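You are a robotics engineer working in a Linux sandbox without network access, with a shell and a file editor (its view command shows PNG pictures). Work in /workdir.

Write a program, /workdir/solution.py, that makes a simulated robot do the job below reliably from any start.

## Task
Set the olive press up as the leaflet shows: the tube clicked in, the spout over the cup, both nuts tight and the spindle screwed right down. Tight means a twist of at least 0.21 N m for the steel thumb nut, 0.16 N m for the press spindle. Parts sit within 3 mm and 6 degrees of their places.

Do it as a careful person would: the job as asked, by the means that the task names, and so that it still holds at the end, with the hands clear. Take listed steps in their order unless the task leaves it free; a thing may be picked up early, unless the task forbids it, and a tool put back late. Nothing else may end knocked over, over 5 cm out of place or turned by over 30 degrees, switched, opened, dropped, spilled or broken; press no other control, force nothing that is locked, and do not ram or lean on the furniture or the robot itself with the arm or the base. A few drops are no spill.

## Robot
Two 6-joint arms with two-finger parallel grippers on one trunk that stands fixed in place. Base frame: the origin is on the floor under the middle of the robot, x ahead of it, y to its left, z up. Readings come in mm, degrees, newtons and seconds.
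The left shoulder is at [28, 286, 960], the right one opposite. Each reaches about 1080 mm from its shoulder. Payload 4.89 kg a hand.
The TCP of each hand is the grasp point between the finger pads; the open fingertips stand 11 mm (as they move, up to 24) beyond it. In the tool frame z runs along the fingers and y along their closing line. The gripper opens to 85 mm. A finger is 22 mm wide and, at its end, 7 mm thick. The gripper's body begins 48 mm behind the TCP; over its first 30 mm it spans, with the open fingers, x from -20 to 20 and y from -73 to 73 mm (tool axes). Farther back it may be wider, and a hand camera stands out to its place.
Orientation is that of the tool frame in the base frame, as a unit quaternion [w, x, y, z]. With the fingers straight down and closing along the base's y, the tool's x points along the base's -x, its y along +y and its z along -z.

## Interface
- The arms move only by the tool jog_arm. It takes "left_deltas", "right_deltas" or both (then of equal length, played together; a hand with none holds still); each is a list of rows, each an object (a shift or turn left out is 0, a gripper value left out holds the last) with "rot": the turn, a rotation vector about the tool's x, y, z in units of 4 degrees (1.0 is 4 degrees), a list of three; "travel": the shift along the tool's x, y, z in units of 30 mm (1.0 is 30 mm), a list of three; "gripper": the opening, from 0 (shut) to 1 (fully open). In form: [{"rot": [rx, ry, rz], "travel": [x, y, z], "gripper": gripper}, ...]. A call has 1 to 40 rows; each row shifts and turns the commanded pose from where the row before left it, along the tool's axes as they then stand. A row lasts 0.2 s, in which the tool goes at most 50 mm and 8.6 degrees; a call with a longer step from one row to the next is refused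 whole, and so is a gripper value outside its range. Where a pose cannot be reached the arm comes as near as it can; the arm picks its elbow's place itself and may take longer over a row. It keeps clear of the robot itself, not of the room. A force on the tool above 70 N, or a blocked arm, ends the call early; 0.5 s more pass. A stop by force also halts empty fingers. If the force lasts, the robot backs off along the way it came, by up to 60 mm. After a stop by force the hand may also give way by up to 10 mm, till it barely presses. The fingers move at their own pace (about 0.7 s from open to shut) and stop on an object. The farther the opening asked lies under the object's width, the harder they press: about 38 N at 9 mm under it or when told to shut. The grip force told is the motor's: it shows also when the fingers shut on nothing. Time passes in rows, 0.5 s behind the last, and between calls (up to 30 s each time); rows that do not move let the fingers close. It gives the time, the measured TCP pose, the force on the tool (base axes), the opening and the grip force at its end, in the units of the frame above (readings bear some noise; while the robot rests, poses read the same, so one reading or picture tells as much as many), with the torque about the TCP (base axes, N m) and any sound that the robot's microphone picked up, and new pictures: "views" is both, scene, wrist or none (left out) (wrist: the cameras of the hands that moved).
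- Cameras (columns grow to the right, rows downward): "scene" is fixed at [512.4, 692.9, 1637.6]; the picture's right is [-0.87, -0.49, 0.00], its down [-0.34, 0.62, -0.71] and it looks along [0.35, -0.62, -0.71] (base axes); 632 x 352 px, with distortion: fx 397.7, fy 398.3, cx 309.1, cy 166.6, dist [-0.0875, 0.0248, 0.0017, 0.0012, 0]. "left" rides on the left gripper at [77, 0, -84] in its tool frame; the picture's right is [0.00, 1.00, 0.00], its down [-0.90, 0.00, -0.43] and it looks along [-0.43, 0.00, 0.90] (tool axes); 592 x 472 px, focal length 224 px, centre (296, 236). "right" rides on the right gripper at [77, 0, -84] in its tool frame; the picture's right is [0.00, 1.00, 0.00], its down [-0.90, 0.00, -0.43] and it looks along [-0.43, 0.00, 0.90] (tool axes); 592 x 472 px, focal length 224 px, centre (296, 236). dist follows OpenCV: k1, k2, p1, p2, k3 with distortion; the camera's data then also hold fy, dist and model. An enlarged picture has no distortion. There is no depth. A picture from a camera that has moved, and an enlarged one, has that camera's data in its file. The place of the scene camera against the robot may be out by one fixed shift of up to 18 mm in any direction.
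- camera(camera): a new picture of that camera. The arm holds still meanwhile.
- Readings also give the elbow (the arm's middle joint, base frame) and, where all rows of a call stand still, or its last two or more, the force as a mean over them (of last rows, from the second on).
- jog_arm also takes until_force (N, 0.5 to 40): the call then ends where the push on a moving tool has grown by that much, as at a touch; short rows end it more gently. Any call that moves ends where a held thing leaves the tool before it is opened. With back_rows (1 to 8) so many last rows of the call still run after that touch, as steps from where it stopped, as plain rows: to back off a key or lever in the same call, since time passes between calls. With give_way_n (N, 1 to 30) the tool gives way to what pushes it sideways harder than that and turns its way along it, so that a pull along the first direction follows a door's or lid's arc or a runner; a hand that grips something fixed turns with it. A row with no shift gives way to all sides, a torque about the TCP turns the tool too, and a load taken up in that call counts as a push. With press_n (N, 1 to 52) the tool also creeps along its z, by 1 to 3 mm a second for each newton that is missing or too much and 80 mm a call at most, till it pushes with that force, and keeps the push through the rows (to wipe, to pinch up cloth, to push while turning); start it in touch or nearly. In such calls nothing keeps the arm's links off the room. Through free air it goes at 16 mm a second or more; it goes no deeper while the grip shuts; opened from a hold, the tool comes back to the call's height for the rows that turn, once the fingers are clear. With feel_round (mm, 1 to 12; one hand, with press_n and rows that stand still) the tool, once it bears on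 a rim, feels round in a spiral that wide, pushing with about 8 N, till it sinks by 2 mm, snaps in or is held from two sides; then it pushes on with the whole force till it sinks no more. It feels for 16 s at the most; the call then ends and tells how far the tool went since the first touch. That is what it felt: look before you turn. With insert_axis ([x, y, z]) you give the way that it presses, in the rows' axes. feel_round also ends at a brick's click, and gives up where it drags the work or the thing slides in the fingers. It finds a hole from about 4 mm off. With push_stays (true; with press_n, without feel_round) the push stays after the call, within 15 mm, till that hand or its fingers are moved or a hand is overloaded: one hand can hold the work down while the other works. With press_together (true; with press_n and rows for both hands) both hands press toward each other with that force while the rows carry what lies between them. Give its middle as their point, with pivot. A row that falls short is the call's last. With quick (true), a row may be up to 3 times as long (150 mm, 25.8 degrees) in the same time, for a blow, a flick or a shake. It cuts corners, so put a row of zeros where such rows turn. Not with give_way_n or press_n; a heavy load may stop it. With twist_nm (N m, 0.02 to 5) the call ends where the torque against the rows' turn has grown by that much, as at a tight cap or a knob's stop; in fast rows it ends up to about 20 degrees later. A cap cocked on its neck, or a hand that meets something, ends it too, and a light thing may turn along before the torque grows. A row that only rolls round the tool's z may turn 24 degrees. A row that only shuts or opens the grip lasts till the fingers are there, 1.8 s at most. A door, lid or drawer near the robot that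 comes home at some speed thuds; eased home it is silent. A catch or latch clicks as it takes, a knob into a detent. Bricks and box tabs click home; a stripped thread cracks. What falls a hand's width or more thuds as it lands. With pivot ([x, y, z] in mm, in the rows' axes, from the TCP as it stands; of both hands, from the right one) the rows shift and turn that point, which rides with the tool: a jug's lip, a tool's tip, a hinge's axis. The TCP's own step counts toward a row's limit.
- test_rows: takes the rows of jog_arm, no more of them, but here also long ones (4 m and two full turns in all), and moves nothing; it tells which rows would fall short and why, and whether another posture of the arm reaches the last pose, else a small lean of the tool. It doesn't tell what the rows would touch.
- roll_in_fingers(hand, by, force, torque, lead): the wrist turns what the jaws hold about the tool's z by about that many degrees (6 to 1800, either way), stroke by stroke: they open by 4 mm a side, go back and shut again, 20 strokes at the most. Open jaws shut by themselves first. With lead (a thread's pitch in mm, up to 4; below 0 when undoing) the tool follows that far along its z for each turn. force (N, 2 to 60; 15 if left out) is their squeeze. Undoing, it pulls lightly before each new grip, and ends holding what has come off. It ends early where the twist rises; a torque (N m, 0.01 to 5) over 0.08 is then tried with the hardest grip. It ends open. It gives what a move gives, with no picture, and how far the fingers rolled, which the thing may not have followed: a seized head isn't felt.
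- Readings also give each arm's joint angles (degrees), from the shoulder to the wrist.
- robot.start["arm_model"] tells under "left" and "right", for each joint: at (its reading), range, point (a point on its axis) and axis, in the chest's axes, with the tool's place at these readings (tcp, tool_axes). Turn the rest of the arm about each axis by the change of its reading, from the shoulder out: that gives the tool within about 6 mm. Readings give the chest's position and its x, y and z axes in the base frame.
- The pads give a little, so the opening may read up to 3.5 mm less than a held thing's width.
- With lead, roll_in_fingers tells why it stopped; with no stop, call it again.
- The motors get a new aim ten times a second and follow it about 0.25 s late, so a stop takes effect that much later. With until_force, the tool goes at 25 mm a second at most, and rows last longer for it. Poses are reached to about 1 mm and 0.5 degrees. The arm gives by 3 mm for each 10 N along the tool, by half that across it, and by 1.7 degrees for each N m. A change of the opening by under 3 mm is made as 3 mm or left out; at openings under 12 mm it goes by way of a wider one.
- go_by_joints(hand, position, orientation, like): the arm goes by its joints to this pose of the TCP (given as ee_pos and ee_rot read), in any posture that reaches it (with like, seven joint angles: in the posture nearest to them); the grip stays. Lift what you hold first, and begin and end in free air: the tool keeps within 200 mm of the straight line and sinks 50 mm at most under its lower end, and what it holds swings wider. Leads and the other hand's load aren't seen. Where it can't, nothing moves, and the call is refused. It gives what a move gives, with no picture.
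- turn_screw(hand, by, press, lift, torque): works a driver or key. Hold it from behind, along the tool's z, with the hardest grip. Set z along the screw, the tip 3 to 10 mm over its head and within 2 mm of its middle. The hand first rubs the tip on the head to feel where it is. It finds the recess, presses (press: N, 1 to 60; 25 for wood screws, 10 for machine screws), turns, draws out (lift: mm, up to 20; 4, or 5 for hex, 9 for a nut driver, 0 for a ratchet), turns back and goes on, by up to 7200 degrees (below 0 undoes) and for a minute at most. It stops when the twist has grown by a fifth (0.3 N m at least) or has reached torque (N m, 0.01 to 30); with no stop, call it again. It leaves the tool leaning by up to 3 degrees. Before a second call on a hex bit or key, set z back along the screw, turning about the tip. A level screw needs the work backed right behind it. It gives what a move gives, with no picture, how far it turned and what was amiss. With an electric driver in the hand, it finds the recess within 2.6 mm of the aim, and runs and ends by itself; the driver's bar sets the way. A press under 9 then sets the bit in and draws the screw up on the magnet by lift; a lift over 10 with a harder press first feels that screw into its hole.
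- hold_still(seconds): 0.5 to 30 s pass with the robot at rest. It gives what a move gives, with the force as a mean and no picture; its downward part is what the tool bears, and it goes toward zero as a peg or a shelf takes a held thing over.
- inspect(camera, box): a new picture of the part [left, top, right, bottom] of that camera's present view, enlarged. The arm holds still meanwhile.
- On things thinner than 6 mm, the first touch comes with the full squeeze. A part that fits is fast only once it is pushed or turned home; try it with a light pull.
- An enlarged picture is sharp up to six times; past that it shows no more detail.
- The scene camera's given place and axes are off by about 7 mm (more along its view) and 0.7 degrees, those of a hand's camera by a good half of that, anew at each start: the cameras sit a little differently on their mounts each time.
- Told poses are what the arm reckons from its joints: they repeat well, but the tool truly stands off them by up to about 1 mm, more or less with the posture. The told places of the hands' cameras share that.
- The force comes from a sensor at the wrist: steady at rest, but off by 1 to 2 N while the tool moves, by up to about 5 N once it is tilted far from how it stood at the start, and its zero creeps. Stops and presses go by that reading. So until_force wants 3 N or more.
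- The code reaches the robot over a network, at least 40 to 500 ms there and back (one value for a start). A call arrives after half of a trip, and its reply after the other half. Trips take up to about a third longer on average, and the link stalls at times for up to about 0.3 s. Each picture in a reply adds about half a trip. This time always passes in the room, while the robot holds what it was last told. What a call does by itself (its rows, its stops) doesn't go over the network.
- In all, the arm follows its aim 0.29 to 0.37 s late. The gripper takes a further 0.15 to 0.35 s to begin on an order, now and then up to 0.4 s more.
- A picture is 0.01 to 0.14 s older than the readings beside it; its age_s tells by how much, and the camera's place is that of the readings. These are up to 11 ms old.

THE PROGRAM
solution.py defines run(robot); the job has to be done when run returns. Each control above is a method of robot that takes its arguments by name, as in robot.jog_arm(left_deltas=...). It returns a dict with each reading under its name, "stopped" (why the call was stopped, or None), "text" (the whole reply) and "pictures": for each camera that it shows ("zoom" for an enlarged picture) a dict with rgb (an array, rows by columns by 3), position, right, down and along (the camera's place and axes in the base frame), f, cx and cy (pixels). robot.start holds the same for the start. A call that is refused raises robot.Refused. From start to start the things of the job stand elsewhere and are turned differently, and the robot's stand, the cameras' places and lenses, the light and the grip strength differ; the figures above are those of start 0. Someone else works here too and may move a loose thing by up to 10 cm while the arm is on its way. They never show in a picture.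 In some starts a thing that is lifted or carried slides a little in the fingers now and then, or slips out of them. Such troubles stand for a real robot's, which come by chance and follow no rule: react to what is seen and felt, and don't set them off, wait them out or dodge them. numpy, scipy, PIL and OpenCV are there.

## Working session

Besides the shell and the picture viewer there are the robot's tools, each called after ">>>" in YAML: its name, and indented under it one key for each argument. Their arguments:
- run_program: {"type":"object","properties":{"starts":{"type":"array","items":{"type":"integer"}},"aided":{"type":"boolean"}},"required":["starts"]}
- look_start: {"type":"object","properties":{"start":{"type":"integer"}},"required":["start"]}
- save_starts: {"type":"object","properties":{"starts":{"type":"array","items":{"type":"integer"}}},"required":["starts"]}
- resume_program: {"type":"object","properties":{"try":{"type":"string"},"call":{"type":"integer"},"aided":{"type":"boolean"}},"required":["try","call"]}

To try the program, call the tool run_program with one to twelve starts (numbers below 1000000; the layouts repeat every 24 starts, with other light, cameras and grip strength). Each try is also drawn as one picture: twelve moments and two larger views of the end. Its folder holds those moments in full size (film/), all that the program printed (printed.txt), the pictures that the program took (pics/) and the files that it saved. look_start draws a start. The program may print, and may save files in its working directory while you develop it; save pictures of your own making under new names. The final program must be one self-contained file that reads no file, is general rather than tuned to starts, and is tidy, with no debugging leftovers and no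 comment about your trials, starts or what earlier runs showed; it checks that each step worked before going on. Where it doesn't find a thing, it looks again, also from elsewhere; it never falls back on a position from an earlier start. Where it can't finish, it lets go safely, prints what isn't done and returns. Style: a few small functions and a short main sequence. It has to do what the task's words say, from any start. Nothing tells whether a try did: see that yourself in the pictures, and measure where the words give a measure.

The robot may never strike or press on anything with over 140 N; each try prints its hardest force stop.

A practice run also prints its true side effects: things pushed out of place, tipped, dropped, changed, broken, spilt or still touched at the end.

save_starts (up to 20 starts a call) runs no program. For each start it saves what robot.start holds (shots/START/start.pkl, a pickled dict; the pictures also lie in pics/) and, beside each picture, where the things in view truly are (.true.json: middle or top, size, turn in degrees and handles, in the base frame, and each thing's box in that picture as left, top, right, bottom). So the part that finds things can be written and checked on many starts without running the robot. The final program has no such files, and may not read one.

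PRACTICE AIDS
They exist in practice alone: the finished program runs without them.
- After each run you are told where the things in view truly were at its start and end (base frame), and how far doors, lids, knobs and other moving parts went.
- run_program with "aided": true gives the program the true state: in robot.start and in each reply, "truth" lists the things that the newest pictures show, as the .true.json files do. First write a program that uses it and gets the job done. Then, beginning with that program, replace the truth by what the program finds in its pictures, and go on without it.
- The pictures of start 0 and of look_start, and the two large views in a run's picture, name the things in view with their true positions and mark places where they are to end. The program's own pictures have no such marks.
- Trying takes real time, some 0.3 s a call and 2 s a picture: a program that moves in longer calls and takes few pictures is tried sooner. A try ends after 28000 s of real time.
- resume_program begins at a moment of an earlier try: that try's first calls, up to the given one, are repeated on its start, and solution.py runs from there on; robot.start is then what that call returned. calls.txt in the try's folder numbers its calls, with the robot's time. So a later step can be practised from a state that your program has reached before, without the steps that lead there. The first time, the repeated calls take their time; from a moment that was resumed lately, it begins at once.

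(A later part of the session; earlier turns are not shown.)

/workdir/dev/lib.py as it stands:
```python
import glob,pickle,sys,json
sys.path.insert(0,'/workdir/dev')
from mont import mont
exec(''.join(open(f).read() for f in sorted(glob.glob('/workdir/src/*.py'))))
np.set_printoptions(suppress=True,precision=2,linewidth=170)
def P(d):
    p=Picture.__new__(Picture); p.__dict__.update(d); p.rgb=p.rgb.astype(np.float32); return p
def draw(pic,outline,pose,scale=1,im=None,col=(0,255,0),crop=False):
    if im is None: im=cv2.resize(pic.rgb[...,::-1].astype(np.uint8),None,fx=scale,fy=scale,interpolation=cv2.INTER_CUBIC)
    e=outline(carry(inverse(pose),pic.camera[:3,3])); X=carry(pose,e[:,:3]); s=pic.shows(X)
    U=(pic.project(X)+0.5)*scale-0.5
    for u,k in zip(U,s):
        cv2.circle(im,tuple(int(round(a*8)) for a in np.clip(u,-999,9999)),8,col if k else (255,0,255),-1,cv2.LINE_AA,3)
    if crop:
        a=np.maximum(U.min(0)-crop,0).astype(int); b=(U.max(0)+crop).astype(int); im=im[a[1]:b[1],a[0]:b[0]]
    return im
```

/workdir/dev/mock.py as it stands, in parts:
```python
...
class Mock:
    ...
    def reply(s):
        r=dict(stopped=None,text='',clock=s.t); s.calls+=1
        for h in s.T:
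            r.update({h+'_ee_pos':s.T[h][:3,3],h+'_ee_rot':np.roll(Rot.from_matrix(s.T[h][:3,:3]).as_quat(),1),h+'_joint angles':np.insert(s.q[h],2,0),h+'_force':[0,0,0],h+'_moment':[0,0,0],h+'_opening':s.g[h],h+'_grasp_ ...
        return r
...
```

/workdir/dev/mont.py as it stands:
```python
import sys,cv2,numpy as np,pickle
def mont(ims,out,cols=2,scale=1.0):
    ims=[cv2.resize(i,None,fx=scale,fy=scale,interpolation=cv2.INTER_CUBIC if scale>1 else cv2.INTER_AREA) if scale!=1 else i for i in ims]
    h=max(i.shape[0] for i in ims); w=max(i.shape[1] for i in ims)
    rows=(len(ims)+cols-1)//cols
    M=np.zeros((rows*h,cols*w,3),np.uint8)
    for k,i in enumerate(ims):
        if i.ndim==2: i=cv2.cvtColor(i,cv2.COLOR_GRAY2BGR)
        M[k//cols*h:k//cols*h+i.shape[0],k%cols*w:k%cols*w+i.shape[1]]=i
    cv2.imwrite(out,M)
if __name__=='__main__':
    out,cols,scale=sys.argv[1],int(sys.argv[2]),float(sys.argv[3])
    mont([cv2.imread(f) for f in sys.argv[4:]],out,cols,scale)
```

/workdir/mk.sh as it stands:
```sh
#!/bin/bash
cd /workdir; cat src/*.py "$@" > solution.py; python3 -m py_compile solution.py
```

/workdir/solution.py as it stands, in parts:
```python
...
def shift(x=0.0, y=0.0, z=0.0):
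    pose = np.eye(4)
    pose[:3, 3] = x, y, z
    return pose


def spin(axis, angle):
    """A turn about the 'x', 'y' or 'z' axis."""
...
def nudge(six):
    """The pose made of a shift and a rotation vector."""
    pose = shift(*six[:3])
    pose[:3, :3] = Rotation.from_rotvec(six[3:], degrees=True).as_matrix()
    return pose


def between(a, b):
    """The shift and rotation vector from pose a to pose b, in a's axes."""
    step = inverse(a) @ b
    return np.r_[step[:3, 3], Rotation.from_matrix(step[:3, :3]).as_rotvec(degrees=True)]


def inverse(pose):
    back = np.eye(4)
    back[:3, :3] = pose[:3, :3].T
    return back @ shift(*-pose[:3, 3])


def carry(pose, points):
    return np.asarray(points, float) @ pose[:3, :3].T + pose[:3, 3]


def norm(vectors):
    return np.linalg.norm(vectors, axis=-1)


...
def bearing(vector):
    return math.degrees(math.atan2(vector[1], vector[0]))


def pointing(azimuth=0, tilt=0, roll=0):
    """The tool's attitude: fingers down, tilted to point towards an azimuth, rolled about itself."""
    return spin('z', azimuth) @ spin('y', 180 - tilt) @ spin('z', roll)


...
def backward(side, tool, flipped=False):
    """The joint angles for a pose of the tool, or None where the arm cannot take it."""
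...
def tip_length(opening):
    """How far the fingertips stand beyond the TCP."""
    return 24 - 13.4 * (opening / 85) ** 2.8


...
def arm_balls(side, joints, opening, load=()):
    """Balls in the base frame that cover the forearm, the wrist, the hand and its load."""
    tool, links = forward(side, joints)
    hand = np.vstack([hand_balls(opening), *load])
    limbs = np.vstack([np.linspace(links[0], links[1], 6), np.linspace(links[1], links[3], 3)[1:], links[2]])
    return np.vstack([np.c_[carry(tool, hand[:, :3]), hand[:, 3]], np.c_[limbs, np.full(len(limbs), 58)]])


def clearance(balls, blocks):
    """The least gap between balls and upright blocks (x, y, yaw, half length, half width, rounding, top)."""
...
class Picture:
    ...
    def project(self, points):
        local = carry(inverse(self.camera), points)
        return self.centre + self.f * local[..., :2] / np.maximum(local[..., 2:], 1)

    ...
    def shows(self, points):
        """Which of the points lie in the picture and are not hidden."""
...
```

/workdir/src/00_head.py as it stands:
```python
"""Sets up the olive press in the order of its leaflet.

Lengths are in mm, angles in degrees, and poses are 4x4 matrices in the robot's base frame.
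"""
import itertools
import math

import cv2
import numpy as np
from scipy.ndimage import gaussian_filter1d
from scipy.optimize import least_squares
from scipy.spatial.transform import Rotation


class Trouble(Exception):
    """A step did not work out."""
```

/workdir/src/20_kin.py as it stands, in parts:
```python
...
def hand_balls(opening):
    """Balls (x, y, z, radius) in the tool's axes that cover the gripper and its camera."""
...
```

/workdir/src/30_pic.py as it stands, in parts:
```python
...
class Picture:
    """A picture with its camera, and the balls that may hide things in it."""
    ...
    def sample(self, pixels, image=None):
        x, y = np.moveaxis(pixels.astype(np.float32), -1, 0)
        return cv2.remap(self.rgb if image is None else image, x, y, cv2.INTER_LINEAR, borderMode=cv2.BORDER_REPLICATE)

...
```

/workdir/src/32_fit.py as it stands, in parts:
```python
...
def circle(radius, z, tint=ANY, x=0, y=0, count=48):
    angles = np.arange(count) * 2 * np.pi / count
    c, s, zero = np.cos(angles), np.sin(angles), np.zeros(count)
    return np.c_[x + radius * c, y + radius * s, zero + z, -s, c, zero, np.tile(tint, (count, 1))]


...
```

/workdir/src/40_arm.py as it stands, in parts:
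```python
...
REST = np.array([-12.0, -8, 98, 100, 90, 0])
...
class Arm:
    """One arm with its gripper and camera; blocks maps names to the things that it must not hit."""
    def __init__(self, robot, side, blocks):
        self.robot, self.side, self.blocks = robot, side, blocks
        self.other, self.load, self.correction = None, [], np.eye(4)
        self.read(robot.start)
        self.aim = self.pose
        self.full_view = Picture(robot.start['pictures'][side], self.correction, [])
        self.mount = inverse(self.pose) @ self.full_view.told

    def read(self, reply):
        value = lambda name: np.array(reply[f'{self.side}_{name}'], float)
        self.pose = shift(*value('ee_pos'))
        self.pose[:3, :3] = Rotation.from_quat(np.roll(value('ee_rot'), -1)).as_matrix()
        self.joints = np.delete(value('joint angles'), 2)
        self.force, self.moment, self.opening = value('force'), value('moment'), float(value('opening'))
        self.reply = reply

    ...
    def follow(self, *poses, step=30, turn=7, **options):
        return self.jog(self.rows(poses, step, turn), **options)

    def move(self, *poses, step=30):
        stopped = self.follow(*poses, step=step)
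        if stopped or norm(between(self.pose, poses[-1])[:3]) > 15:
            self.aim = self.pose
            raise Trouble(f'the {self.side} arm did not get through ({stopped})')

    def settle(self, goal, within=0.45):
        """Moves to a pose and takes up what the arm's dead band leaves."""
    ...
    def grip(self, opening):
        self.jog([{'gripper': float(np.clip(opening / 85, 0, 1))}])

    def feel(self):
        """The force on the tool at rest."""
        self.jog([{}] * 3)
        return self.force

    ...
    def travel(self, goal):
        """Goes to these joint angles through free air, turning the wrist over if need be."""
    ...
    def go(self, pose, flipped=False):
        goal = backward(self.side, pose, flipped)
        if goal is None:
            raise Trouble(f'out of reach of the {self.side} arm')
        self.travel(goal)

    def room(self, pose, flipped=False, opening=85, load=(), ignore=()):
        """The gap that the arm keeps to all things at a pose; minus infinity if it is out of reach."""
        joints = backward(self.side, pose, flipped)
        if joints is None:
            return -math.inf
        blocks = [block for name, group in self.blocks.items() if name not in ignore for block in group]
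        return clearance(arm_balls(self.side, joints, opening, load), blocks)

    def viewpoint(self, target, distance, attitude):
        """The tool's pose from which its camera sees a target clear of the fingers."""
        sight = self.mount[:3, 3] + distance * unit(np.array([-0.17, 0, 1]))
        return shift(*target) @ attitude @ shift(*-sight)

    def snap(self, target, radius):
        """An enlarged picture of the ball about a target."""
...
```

View /workdir/pics/a.png

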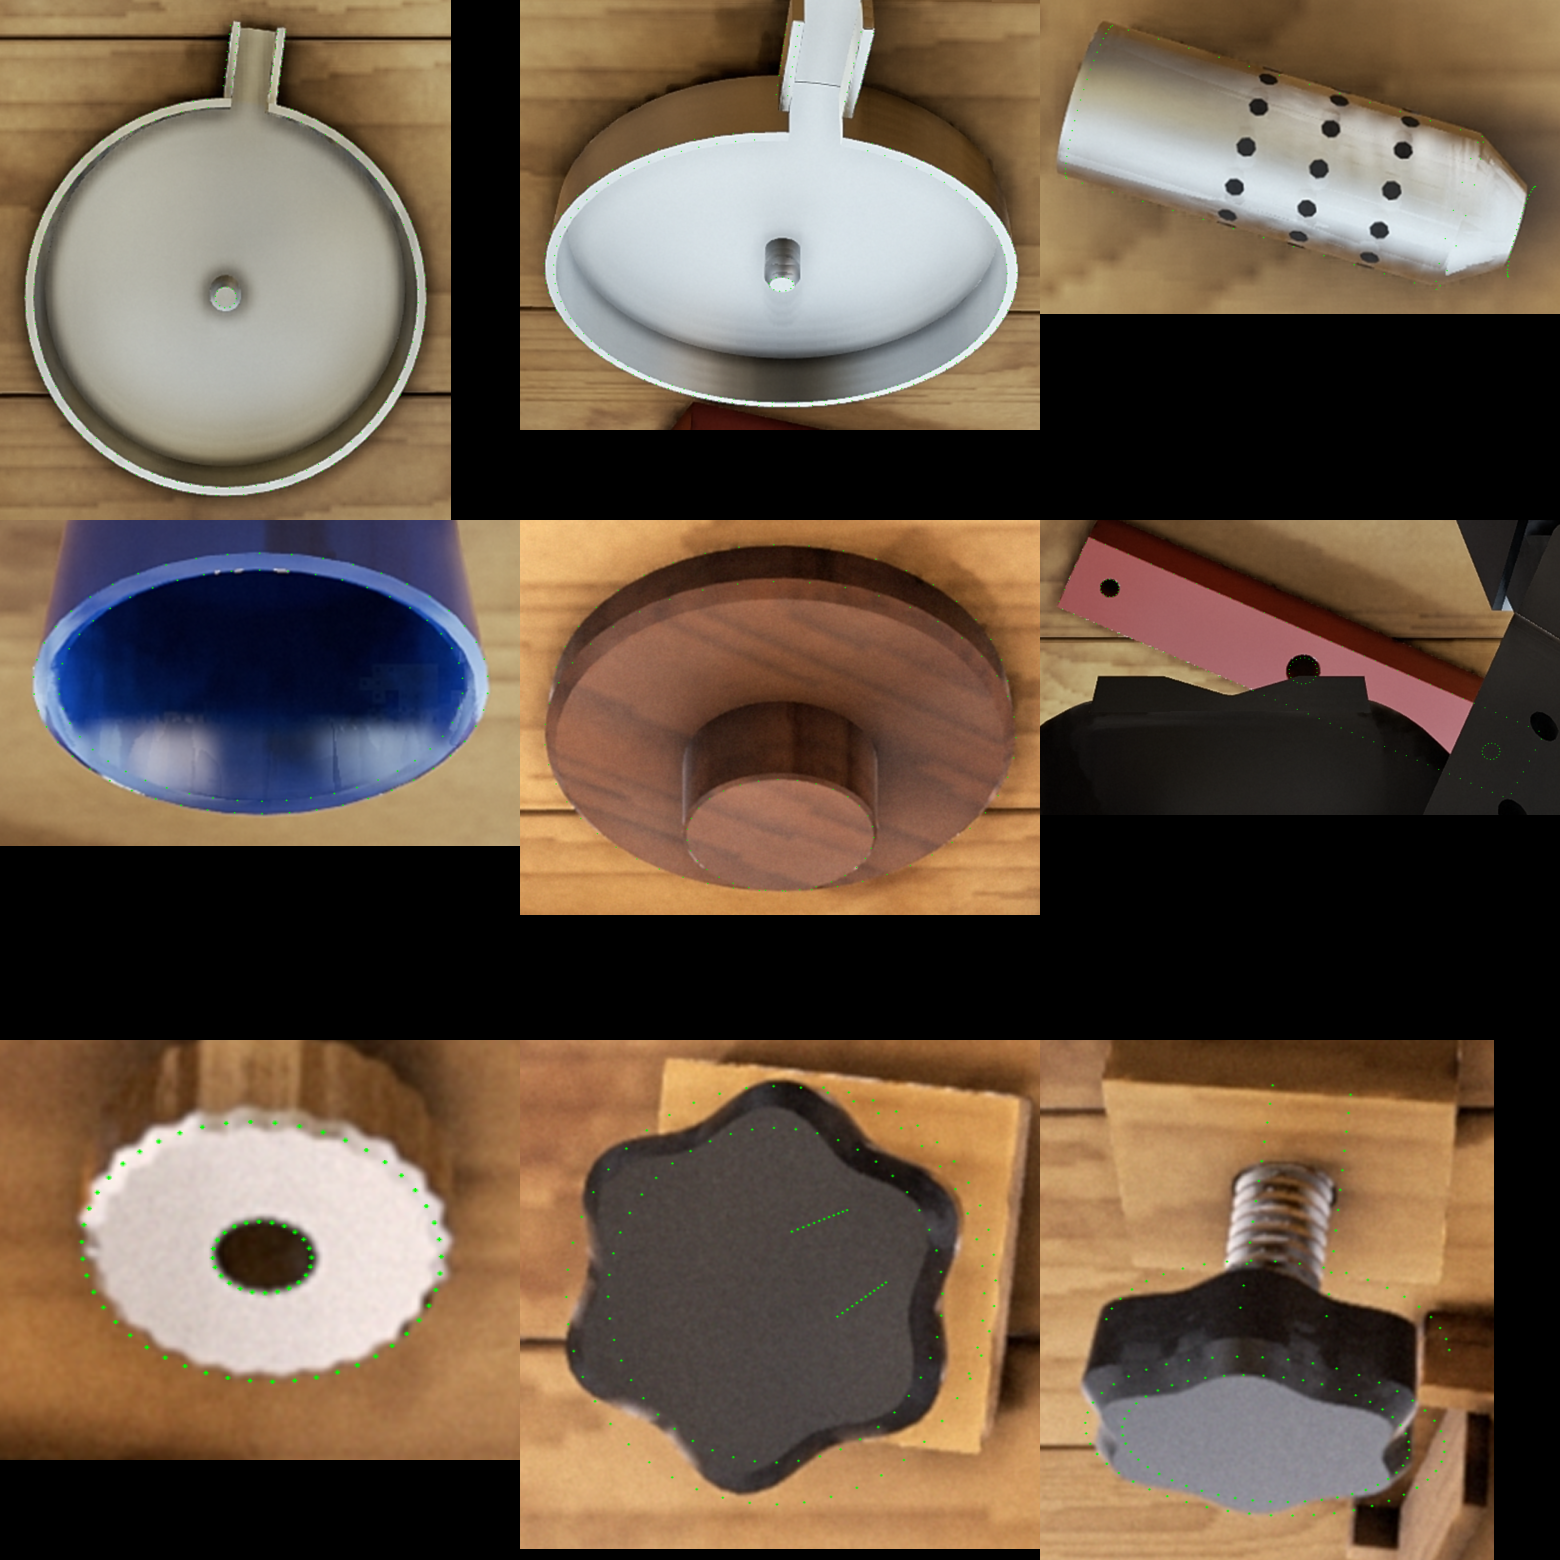

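```bash
cd /workdir
cat > src/50_parts.py <<'E'
def ring_of_balls(radius, z, size, count):
    return np.c_[circle(radius, z, count=count)[:, :3], np.full(count, size)]


def grasp(fingertips, width, azimuth=0, tilt=0, roll=0):
    """The tool's pose in a part's frame, with the shut fingers ending at the given point."""
    return shift(*fingertips) @ pointing(azimuth, tilt, roll) @ shift(z=-tip_length(width))


@dataclasses.dataclass
class Part:
    name: str
    outline: object
    balls: np.ndarray       # cover it
    width: float            # between the fingers
    opening: float          # of the fingers on their way to it
    grasps: list            # (cost, pose of the tool in the part's frame)
    symmetry: int           # the turn about its z that leaves it as it was, or a small step if any turn does
    drop: float             # how far it goes straight down into its place

    def spins(self):
        return [spin('z', angle) for angle in range(0, 360, self.symmetry)]

    def blocks(self, pose):
        return [(x, y, 0, 0, 0, r, z + r) for (x, y, z), r in zip(carry(pose, self.balls[:, :3]), self.balls[:, 3])]

    def bounds(self, pose):
        """The middle and the radius of a ball about it."""
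        middle = (self.balls[:, :3].min(axis=0) + self.balls[:, :3].max(axis=0)) / 2
        return carry(pose, middle), np.max(norm(self.balls[:, :3] - middle) + self.balls[:, 3])


CUP = Part('cup', cup_outline, np.array([(0, 0, 20, 28)]), 54, 78,
           [(tilt / 5, grasp((0, 0, 26), 54, 0, tilt)) for tilt in (0, 12, 25)], 15, 45)
PAN = Part('pan', pan_outline, np.vstack([ring_of_balls(64, 12, 13, 16), [(-92, 0, 10, 14)]]), 3, 26,
           [(abs(tilt) / 4, spin('z', 180 - angle) @ grasp((73.5, 0, 7 + abs(tilt) / 6), 3, 90, tilt, roll))
            for angle in (40, 50, 60) for tilt in (0, -20, 20) for roll in (0, 180)], 360, 35)
TUBE = Part('tube', tube_outline, np.array([(0, 0, z, 12) for z in (11, 31, 51)]), 22, 50,
            [(0, grasp((9 - 11 * math.cos(math.radians(tilt)), 0, 42), 22, 0, tilt, roll))
             for tilt, roll in ((45, 0), (55, 0), (62, 180), (70, 180))], 15, 35)


E
sed -i 's/^import itertools/import dataclasses\nimport itertools/' src/00_head.py
python3 - <<'E'
s=open('/workdir/src/40_arm.py').read()
a=s.index("    def room(self"); b=s.index("    def viewpoint")
s=s[:a]+'''    def ease(self, poses, flipped=False, opening=85, ignore=None):
        """How well the arm can take all these poses: more with room about it and away from its limits."""
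        blocks = [block for name, group in self.blocks.items() if name not in (ignore, 'table') for block in group]
        marks = []
        for pose in poses:
            joints = backward(self.side, pose, flipped)
            if joints is None:
                return -math.inf
            balls = arm_balls(self.side, joints, opening)
            gap = clearance(balls, blocks)
            if min(gap, clearance(balls, self.blocks['table'])) < 0:
                return -math.inf
            marks.append(12 * math.log(min(gap, 30) + 1) + min(joints[2], 45) / 3
                         - abs(joints[5]) / 25 - (abs(abs(joints[4]) - 90) / 25) ** 2)
        return min(marks)

'''+s[b:]
open('/workdir/src/40_arm.py','w').write(s)
E
cat > src/60_bench.py <<'E'
# ---------------------------------------------------------------- looking

ON_A_LEVEL = (0.01, 0.01, 20, 20, 20, 0.05)     # stiffnesses: a part that rests, in the base's axes
IN_THE_JAWS = (0.15, 0.6, 0.15, 1.5, 0.3, 1.5)  # a part that is held, in the tool's axes


def refine(outline, pictures, guess, axes, stiffness, reaches):
    """Moves a guessed pose, along and about the given axes, until the outline lies on the pictures' edges."""
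    rest = inverse(axes) @ guess
    change, share = fit(outline, pictures, lambda six, _: axes @ nudge(six) @ rest, stiffness, reaches)
    return axes @ nudge(change) @ rest, share


def look_at(arm, part, guess, reaches=(6, 4, 2, 1, 1)):
    """The pose of a part that rests near the guess, and the share of its outline that was seen."""
    middle, radius = part.bounds(guess)
    return refine(part.outline, [arm.snap(middle, radius + 15)], guess, shift(*middle), ON_A_LEVEL, reaches)


def calibrate(arm, press):
    """Sees the press from several sides, which gives both its pose and how the camera sits on the hand."""
    inwards, target = 1 if arm.side == 'right' else -1, carry(press, (-40, 0, 800))
    pictures = []
    for distance, azimuth, tilt, roll in ((330, 20, 30, -85), (430, 35, 28, 0), (300, 20, 45, 0), (350, 15, 33, 130)):
        arm.go(arm.viewpoint(target, distance, pointing(inwards * azimuth, tilt, inwards * roll)))
        arm.feel()
        pictures.append(arm.snap(target, 175))

    def place(values, picture):
        return picture.camera @ inverse(picture.told @ nudge(values[3:])) @ press @ shift(*values[:2]) @ spin('z', values[2])

    values, share = fit(press_outline, pictures, place, [0, 0, 0] + [0.02] * 6, (12, 8, 5, 3, 2, 1.5, 1, 1))
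    log('calibrate', arm.side, values, share)
    if share < 0.55:
        raise Trouble('the press was not seen clearly')
    arm.correction, arm.press = nudge(values[3:]), press @ shift(*values[:2]) @ spin('z', values[2])


def press_blocks(press):
    def block(x, y, *size):
        return (*carry(press, (x, y, 0))[:2], bearing(press[:, 0]), *size)

    return [block(-40, 0, 120, 135, 0, BOARD), block(0, 0, 20, 125, 0, 800), block(0, 0, 0, 0, 80, BED),
            *(block(0, y, 0, 0, 9, SHOULDERS) for y in POSTS), *(block(0, y, 0, 0, 4, STUD_TOPS) for y in POSTS)]


# ---------------------------------------------------------------- taking and placing

BACK = shift(z=-70)                             # from a grasp to the pose before it


def plan_grasp(arm, part, here, seat, flipped=False):
    """The best way to take a part from here to its seat: (ease, turn here, grasp, turn at the seat)."""
    def best(pose, way):
        return max(((arm.ease(way(pose @ turn @ hold), flipped, opening, part.name), turn) for turn in part.spins()),
                   key=lambda option: option[0])

    plans = []
    for cost, hold in part.grasps:
        opening = part.opening
        taking, turn = best(here, lambda tool: (tool, tool @ BACK, shift(z=35) @ tool))
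        opening = part.width + 14
        placing, final_turn = best(seat, lambda tool: (tool, tool @ BACK, shift(z=part.drop) @ tool))
        plans.append((taking + placing - cost, turn, hold, final_turn))
    return max(plans, key=lambda plan: plan[0])


def take(arm, part, here, hold, squeeze=12):
    """Grips the part and lifts it; the arm then knows it as its load."""
    tool = here @ hold
    arm.move(tool @ shift(z=-22))
    arm.settle(tool @ shift(z=-16))
    if arm.follow(tool, step=5, until_force=6):
        arm.move(tool @ BACK)
        raise Trouble(f'the fingers met something over the {part.name}')
    arm.grip(part.width - squeeze)
    log('grip', part.name, arm.opening, arm.reply[arm.side + '_grasp_force'], arm.feel(), arm.moment)
    arm.blocks.pop(part.name, None)
    arm.held = inverse(arm.pose) @ here
    arm.load = [np.c_[carry(arm.held, part.balls[:, :3]), part.balls[:, 3]]]
    arm.move(shift(z=35) @ tool, step=12)
    log('lifted', arm.opening, arm.feel(), arm.moment)


def check_hold(arm, part, observer=None):
    """Measures how the part sits in the fingers."""
    guess = arm.pose @ arm.held
    middle, radius = part.bounds(guess)
    pictures = [arm.snap(middle, radius + 10)]
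    found, share = refine(part.outline, pictures, guess, arm.pose @ shift(z=15), IN_THE_JAWS, (5, 3, 2, 1, 0.6))
    log('hold', part.name, between(arm.pose @ shift(z=15), found @ inverse(guess) @ arm.pose @ shift(z=15)), share)
    arm.held = inverse(arm.pose) @ found


def lower(arm, goal, force=4, start=6, beyond=4):
    """Goes straight down to a touch near the goal; returns how far above the goal that was."""
    arm.settle(shift(z=start) @ goal)
    arm.follow(shift(z=-beyond) @ goal, step=1.5, until_force=force)
    log('lower', arm.pose[:3, 3] - goal[:3, 3], arm.force, arm.moment, arm.reply['stopped'] is not None)
    return arm.pose[2, 3] - goal[2, 3]


def release(arm, part):
    arm.grip(part.width + 14)
    arm.load = []
    arm.move(arm.aim @ BACK, step=15)


def fetch(arm, part, here, seat):
    ease, turn, hold, final_turn = plan_grasp(arm, part, here, seat)
    log('plan', part.name, ease, backward(arm.side, here @ turn @ hold), backward(arm.side, seat @ final_turn @ hold))
    arm.go(here @ turn @ hold @ BACK)
    arm.grip(part.opening)
    here, share = look_at(arm, part, here @ turn)
    log('seen', here[:3, 3], share)
    take(arm, part, here, hold)
    arm.go(shift(z=part.drop) @ seat @ final_turn @ hold)
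    check_hold(arm, part)
    return seat @ final_turn @ inverse(arm.held)


E
cat > dev/harness.py <<'E'
import pickle, os, time
np.set_printoptions(suppress=True, precision=2, linewidth=200)
_LOG = open('log.txt', 'w')
_ST = dict(calls=0, clock=0, n=0, truth=None)
def log(*a):
    _LOG.write(f"[{_ST['calls']} {_ST['clock']:.0f}s] " + ' '.join(f'{x:.2f}' if isinstance(x, float) else str(x) for x in a) + '\n'); _LOG.flush()
class Wrap:
    def __init__(s, robot): s._r = robot; s.start = robot.start; s.Refused = robot.Refused
    def __getattr__(s, k):
        f = getattr(s._r, k)
        def g(**kw):
            _ST['calls'] += 1
            r = f(**kw)
            _ST['clock'] = r.get('clock', _ST['clock'])
            if r.get('truth'): _ST['truth'] = r['truth']
            for l in r.get('text', '').split('\n'):
                if l and not l.startswith(('clock', 'left', 'right', 'chest')) and k != 'inspect' and 'as much as was asked' not in l: log('   TEXT', l[:230])
            return r
        return g
def _slim(p):
    d = dict(vars(p)); d['rgb'] = d['rgb'].astype(np.uint8); return d
_refine = refine
def refine(outline, pictures, guess, axes, stiffness, reaches):
    pose, share = _refine(outline, pictures, guess, axes, stiffness, reaches)
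    _ST['n'] += 1
    ims = []
    for pic in pictures:
        im = np.ascontiguousarray(pic.rgb[..., ::-1].astype(np.uint8))
        e = outline(carry(inverse(pose), pic.camera[:3, 3])); X = carry(pose, e[:, :3])
        for u, k in zip(pic.project(X), pic.shows(X)):
            cv2.circle(im, tuple(int(round(a * 8)) for a in np.clip(u, -999, 9999)), 10, (0, 255, 0) if k else (255, 0, 255), -1, cv2.LINE_AA, 3)
        cv2.putText(im, f"{_ST['calls']} {outline.__name__} {share:.2f}", (4, 20), 0, 0.7, (0, 255, 255), 2)
        ims.append(im)
    name = f"fit{_ST['calls']:04d}_{_ST['n']:03d}_{outline.__name__.split('_')[0]}"
    cv2.imwrite(name + '.jpg', np.hstack(ims))
    pickle.dump(([_slim(p) for p in pictures], guess, axes, stiffness, reaches, pose, share), open(name + '.pkl', 'wb'))
    return pose, share
_KEYS = ('load', 'correction', 'aim', 'mount', 'press', 'held', 'pose', 'joints', 'opening')
def save_state(name, L, R, extra=None):
    log('STATE', name)
    pickle.dump(dict(calls=_ST['calls'], blocks=L.blocks, extra=extra, arms=[{k: getattr(A, k) for k in _KEYS if hasattr(A, k)} for A in (L, R)]), open(f'state_{name}.pkl', 'wb'))
def load_state(robot, path, start):
    st = pickle.load(open(path, 'rb'))
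    robot.start = pickle.load(open(f'/workdir/shots/{start}/start.pkl', 'rb'))
    L, R = Arm(robot, 'left', st['blocks']), Arm(robot, 'right', st['blocks']); L.other, R.other = R, L
    for A, d in zip((L, R), st['arms']): A.__dict__.update(d)
    _ST['calls'] = st['calls']
    return L, R, st['extra']
def truth_poses(start):
    import json, glob
    seen = {}
    for f in glob.glob(f'/workdir/shots/{start}/pics/*.true.json'):
        for t in json.load(open(f))['things']: seen[(t['name'], tuple(t['centre']))] = t
    out = {}
    for (n, c), t in sorted(seen.items()):
        n = n if n == 'spindle block' else n.split()[-1]
        T = shift(*c) @ spin('z', t['yaw'])
        T = dict(pan=T @ spin('z', 90) @ shift(14.5, 0, -12), beam=T @ spin('z', 90) @ shift(z=-12), tube=T @ spin('y', 90) @ shift(z=-31),
                 spindle=T @ spin('y', t['tilt']) @ shift(z=-36.5), mat=T @ spin('z', 90) @ spin('y', 90), disc=T @ spin('z', 90) @ spin('y', 90)).get(n, T @ shift(z=740 - c[2]))
        out.setdefault(n, []).append(T)
    return out
def new_cell(robot):
    blocks = {'table': [(950, 0, 0, 400, 900, 0, 740)], 'leaflet': [(1250, 0, 0, 140, 450, 0, 1010)]}
    L, R = Arm(robot, 'left', blocks), Arm(robot, 'right', blocks); L.other, R.other = R, L
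    return L, R
E
cat > dev/t3.py <<'E'
def run(robot):
    robot = Wrap(robot)
    L, R = new_cell(robot); tp = truth_poses(0)
    press = shift(870, -50, 0)
    L.blocks['press'] = press_blocks(press)
    L.blocks['rack'] = [(899, -350, -106, 125, 60, 0, 868)]
    for part in (CUP, PAN, TUBE): L.blocks[part.name] = part.blocks(tp[part.name][0])
    R.travel(REST)
    for A in (R, L):
        calibrate(A, press); A.travel(REST)
    save_state('cal', L, R)
    for part, seat in ((CUP, shift(RING_X, 0, BOARD)), (PAN, shift(0, 0, BED)), (TUBE, shift(0, 0, BED + 3))):
        seat = L.press @ seat
        goal = fetch(L, part, tp[part.name][0], seat)
        save_state('over_' + part.name, L, R, goal)
        if part is TUBE:
            lower(L, goal, start=20)
            for f in (10, 10, 10, 10, 10):
                L.follow(shift(z=-12) @ L.aim, step=1.5, until_force=f); log('push', L.pose[:3, 3] - goal[:3, 3], L.force, L.moment)
                if L.force[2] > 48: break
            check_hold(L, part)
            L.move(shift(z=(L.force[2] - 3) * 0.2) @ L.aim)
        else:
            lower(L, goal, start=12)
        release(L, part)
        found, share = look_at(L, part, seat); log('placed', between(seat, found), share)
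        L.blocks[part.name] = part.blocks(seat)
        save_state(part.name, L, R)
    L.go(L.viewpoint(carry(press, (0, 0, 850)), 330, pointing(-45, 35)))
    L.snap(carry(press, (-30, 0, 830)), 120)
E
./mk.sh dev/harness.py dev/t3.py; sed 's/share < 0.55/share < -1/' -i solution.py; python3 dev/mock.py 0; grep -E 'plan' /tmp/mock/log.txt; ./mk.sh dev/harness.py dev/t3.py
```

```text
mock time 158 calls 70 pics 19
grep: /tmp/mock/log.txt: No such file or directory
```

>>> run_program:
  starts: [0]
  aided: true

```text
start 0: the program ran to its end; ended at 190 s after 102 calls; force stops 0; side effects: none; picture: runs/011_start0/film.png
truly, at the start (base frame, mm): blue tasting cup middle [898.0, 396.0, 763.0], turned -112.0 degrees; spouted oil pan middle [830.0, 234.0, 752.0], turned -97.0 degrees; woven press mat middle [927.0, -250.0, 806.0], turned -16.0 degrees; woven press mat middle [913.0, -300.0, 806.0], turned -16.0 degrees; steel press disc middle [871.0, -450.0, 806.0], turned -16.0 degrees; woven press mat middle [899.0, -350.0, 806.0], turned -16.0 degrees; woven press mat middle [885.0, -400.0, 806.0], turned -16.0 degrees; wooden pressure block middle [708.0, -277.0, 758.0], turned -121.0 degrees; red cross beam middle [1030.0, 297.0, 752.0], turned 66.0 degrees; centre tube middle [692.0, 248.0, 751.0], turned 73.0 degrees; steel thumb nut middle [656.0, -437.0, 748.0], turned -103.0 degrees; steel thumb nut middle [723.0, -400.0, 748.0], turned -131.0 degrees; press spindle middle [727.0, -472.0, 781.0], turned -97.0 degrees
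truly, at the end (base frame, mm): blue tasting cup middle [753.0, -50.0, 777.0], turned -123.0 degrees; spouted oil pan middle [856.0, -49.0, 822.0], turned -94.0 degrees; woven press mat middle [927.0, -250.0, 806.0], turned -16.0 degrees; woven press mat middle [913.0, -300.0, 806.0], turned -16.0 degrees; steel press disc middle [871.0, -450.0, 806.0], turned -16.0 degrees; woven press mat middle [899.0, -350.0, 806.0], turned -16.0 degrees; woven press mat middle [885.0, -400.0, 806.0], turned -16.0 degrees; wooden pressure block middle [708.0, -277.0, 758.0], turned -121.0 degrees; red cross beam middle [1030.0, 297.0, 752.0], turned 66.0 degrees; centre tube middle [639.0, 290.0, 751.0], turned -16.0 degrees; steel thumb nut middle [656.0, -437.0, 748.0], turned -103.0 degrees; steel thumb nut middle [723.0, -400.0, 748.0], turned -131.0 degrees; press spindle middle [727.0, -472.0, 781.0], turned -97.0 degrees
```

```bash
cd /workdir; D=$(ls -d runs/* | tail -1); cat $D/log.txt; python3 dev/mont.py pics/a.png 3 0.8 $D/fit*.jpg $(ls $D/pics/*zoom.png | tail -1)
```

```text
[13 29s] calibrate right [-0.24 -1.53 -0.08 -1.61  0.52  4.76 -0.01  0.12  0.33] 0.86
[26 63s] calibrate left [-0.1  -0.62 -0.06  2.   -2.01 -3.09 -0.19  0.06 -0.06] 0.86
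[27 70s] STATE cal
[27 70s] plan cup 111.17 [ -7.56  59.21  53.17 112.39  90.     0.44] [ 24.97  58.21  52.97 111.18  90.    24.91]
[30 75s] seen [897.41 395.21 740.  ] 0.99
[36 84s] grip cup 53.20 36.60 [0.8 0.3 1. ] [-0.04  0.1  -0.01]
[38 86s] lifted 53.20 [ 0.4  0.6 -1.1] [-0.07  0.06 -0.01]
[40 90s] hold cup [-0.1  -0.55 -0.27 -0.01 -0.08  0.  ] 0.91
[40 90s] STATE over_cup
[46 101s] lower [-0.12 -0.48  0.18] [0.7 0.3 1.2] [-0.05  0.08  0.  ] True
[49 104s] placed [-0.34 -0.23 -0.   -0.    0.    3.69] 0.94
[49 104s] STATE cup
[49 104s] plan pan 90.70 [  0.    48.22  77.73 125.95  90.    43.  ] [ 20.4   60.83  41.57 102.4   90.    70.34]
[52 109s] seen [843.7  231.47 740.  ] 0.90
[61 122s] grip pan 4.10 35.00 [1.6 1.2 0.5] [-0.01  0.1   0.09]
[63 124s] lifted 4.10 [ 0.2  0.1 -3.8] [ 0.2   0.2  -0.01]
[65 129s] hold pan [ 2.66  0.73  3.07 -0.48 -1.38  0.1 ] 0.76
[65 129s] STATE over_pan
[70 138s] lower [-0.25  0.07 -1.62] [ 0.1  0.1 -1.1] [ 0.11  0.06 -0.01] True
[73 141s] placed [-0.44  0.19  0.   -0.   -0.   -4.4 ] 0.91
[73 141s] STATE pan
[73 141s] plan tube 106.50 [-12.7   46.08  88.02 107.74  52.11  51.11] [ 23.66  56.21  68.61 169.49  96.07   6.1 ]
[76 146s] seen [683.66 219.12 751.  ] 0.17
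[83 156s] grip tube 10.00 0.00 [ 0.2 -1.3 -2.2] [-0.05  0.05 -0.05]
[85 159s] lifted 10.00 [ 0.9 -1.7 -3. ] [-0.11  0.18 -0.13]
[87 166s] hold tube [-0.91 -0.65  0.43  0.03  0.01 -0.02] 0.49
[87 166s] STATE over_tube
[90 172s] lower [ 0.17  0.07 -4.9 ] [ 1.4 -0.5  1.1] [0.08 0.22 0.02] False
[91 175s] push [  0.57  -0.33 -16.6 ] [ 1.7 -1.2  0.8] [0.12 0.21 0.05]
[92 177s] push [ -0.03  -0.13 -26.9 ] [-0.6 -0.3  5.1] [0.07 0.12 0.05]
[93 180s] push [  0.87  -0.43 -32.4 ] [ 2.7 -1.6  2.4] [0.14 0.26 0.07]
[94 181s] push [  0.77  -0.43 -32.5 ] [ 2.1 -1.2  2.6] [0.14 0.26 0.04]
[95 183s] push [  0.77  -0.43 -32.5 ] [ 1.9 -1.1  2.9] [0.14 0.28 0.05]
[96 183s] hold tube [ 4.43 -0.83 -5.71  0.05  0.92 -0.03] 0.59
[100 188s] placed [ 9.11 -7.47  0.   -0.   -0.   -0.12] 0.41
[100 188s] STATE tube
```

View /workdir/pics/a.png

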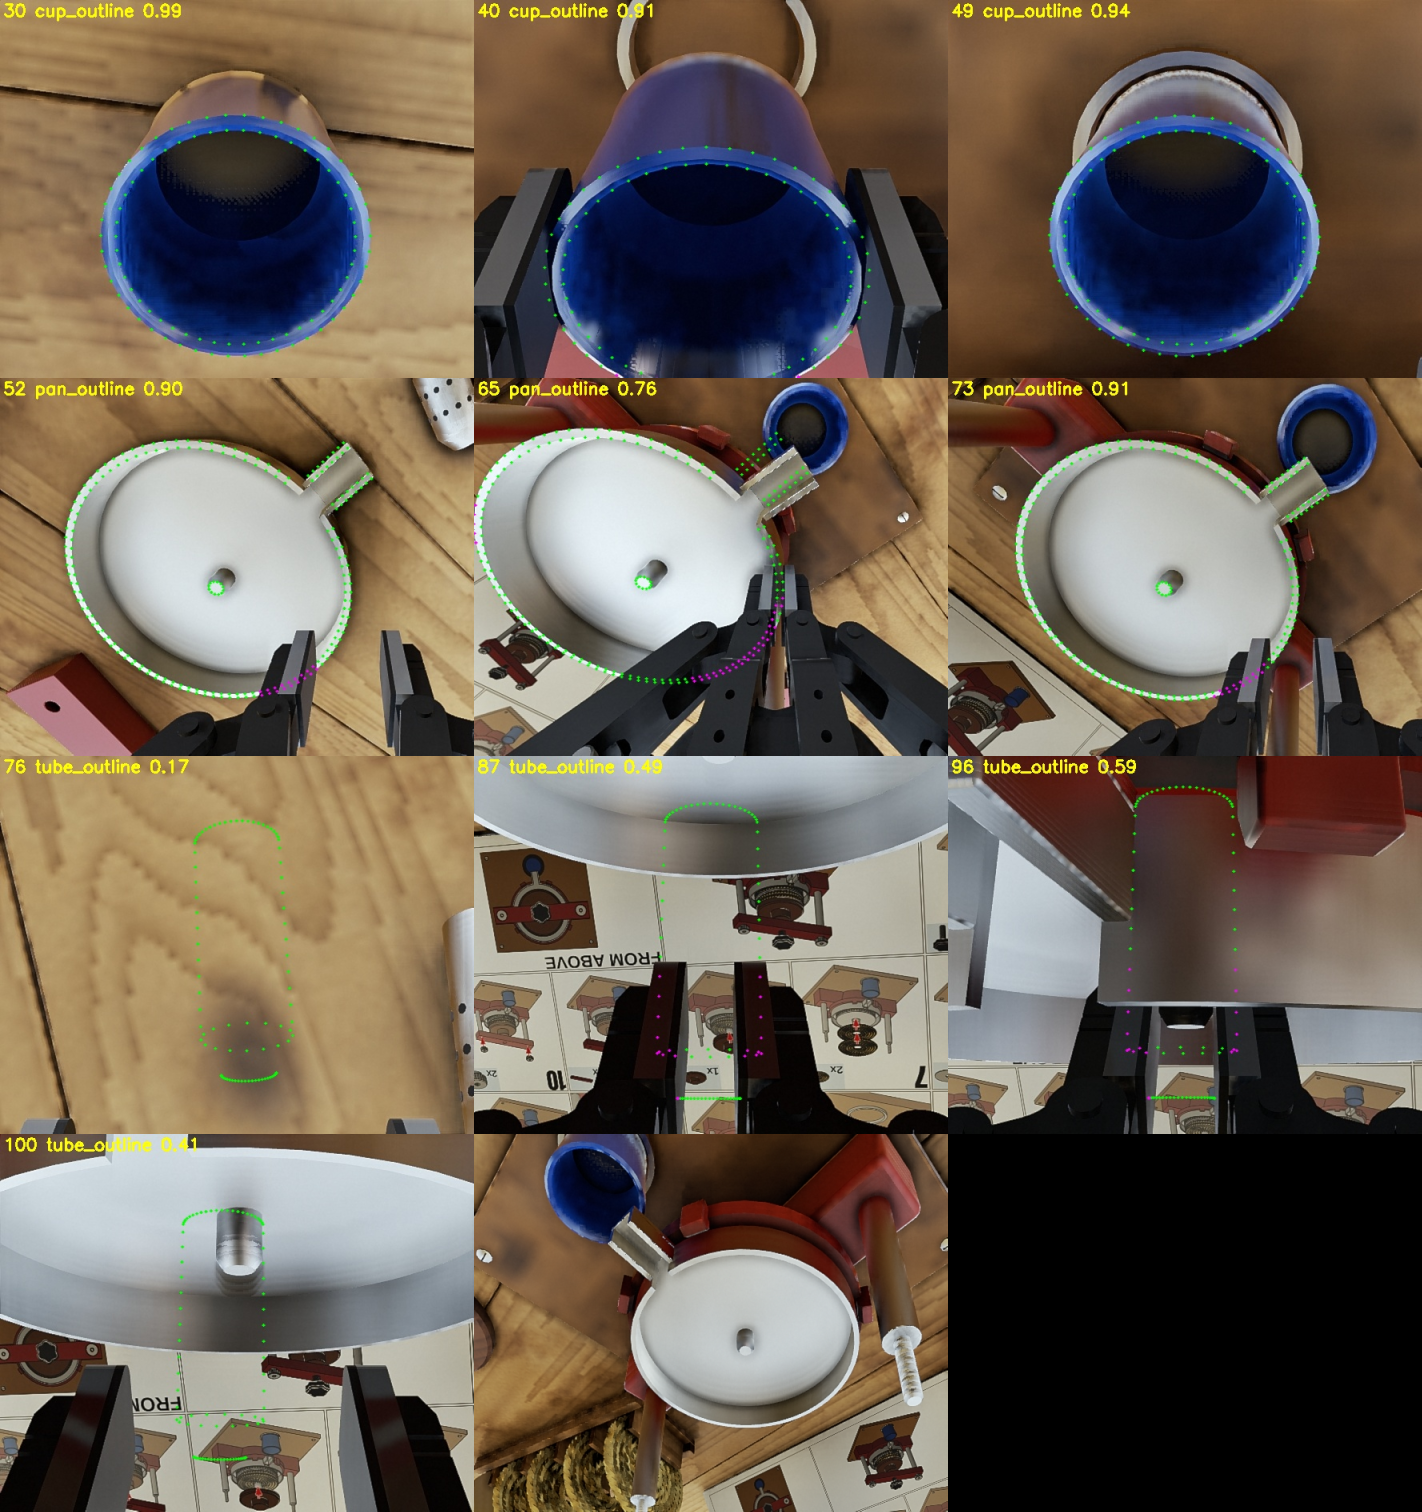

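```bash
cd /workdir
cat > dev/s1.py <<'E'
exec(open('/workdir/dev/lib.py').read())
exec(open('/workdir/dev/harness.py').read().split("def truth_poses")[1].split('def new_cell')[0].join(['def truth_poses','']))
if __name__=='__main__':
    p=P(pickle.load(open(glob.glob('runs/011_start0/fit0052*.pkl')[0],'rb'))[0][0])
    print('tube at start / end projects to',p.project(np.array([[692,248,751.],[639,290,751]])))
    S={}
    for s in range(24):
        d=pickle.load(open(f'shots/{s}/start.pkl','rb')); tp=truth_poses(s)
        for side in('left','right'):
            A=Arm(type('R',(),dict(start=d)),side,{}); own=hand_balls(85)[:-5]
            pic=Picture(d['pictures'][side],np.eye(4),np.c_[carry(A.pose,own[:,:3]),own[:,3]+3])
            X=np.stack(np.meshgrid(np.arange(620,1050,10),np.arange(-600,600,10),[740]),-1).reshape(-1,3).astype(float); X=X[pic.shows(X)&((X[:,1]>0)==(side=='left'))]
            Lg=np.log(pic.rgb+10); tab=pic.sample(pic.project(X)[None],Lg)[0]; t=np.median(tab,0)
            S.setdefault('tabrgb',[]).append(np.exp(t)-10)
            def add(n,X):
                X=X[pic.shows(X)]
                if len(X):
                    v=np.median(pic.sample(pic.project(X)[None],Lg)[0],0)-t; S.setdefault(n,[]).append([v.mean(),v[2]-v[0],v[0]-v[1]])
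            if side=='left':
                add('cup',carry(tp['cup'][0],circle(15,46)[:,:3])); add('pan',carry(tp['pan'][0],circle(40,3)[:,:3])); add('beam',carry(tp['beam'][0],[(0,y,24) for y in(-70,-50,50,70)])); add('tube',carry(tp['tube'][0],[(0,0,z) for z in(20,30,40)]))
            else:
                add('block',carry(tp['block'][0],circle(40,14)[:,:3])); add('knob',carry(tp['spindle'][0],circle(8,65)[:,:3]))
                for n in tp['nut']: add('nut',carry(n,circle(8,17)[:,:3]))
                c=sum(m[:3,3] for m in tp['mat']+tp['disc'])/5
                add('matface',np.array([m[:3,3]+(0,0,25) for m in tp['mat']])); add('rackgap',np.array([(a[:3,3]+b[:3,3])/2+(-45,0,-52) for a,b in zip(tp['mat'],tp['mat'][1:])]))
    for k,v in S.items(): print(k,len(v),*np.percentile(v,[0,10,50,90,100],axis=0).T)
E
python3 dev/s1.py
```

```text
tube at start / end projects to [[551.29   2.27]
 [746.85 -31.35]]
tabrgb 48 [119.31 142.63 175.51 206.39 221.99] [ 83.11 103.33 135.8  163.44 186.11] [ 49.12  66.63  93.5  115.59 137.68]
pan 24 [0.32 0.37 0.44 0.54 0.56] [0.42 0.45 0.55 0.64 0.65] [-0.33 -0.3  -0.22 -0.17 -0.14]
beam 24 [-0.3  -0.18 -0.01  0.08  0.11] [-0.08 -0.03  0.15  0.2   0.24] [0.08 0.14 0.21 0.36 0.42]
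tube 23 [-0.18  0.22  0.42  0.54  0.64] [0.33 0.41 0.53 0.67 0.74] [-0.36 -0.29 -0.22 -0.16 -0.13]
block 24 [-0.56 -0.53 -0.4  -0.31 -0.28] [-0.05  0.03  0.1   0.15  0.17] [-0.03 -0.02  0.06  0.12  0.16]
knob 18 [-0.81 -0.7  -0.18  0.26  0.39] [-0.23 -0.06  0.09  0.71  0.79] [-0.34 -0.29 -0.06  0.08  0.13]
nut 46 [0.19 0.44 0.56 0.72 0.79] [0.44 0.51 0.62 0.74 0.79] [-0.38 -0.35 -0.26 -0.19 -0.13]
matface 24 [-0.95 -0.58 -0.08  0.13  0.26] [-0.48 -0.34 -0.11  0.04  0.05] [-0.18 -0.14 -0.1  -0.02 -0.  ]
rackgap 24 [-1.31 -1.17 -0.85 -0.55 -0.36] [-0.72 -0.59 -0.38 -0.13 -0.07] [-0.02  0.02  0.15  0.24  0.26]
cup 16 [-2.16 -1.98 -1.72 -1.23 -1.  ] [1.29 1.44 1.77 1.99 2.08] [-0.84 -0.78 -0.64 -0.43 -0.36]
```

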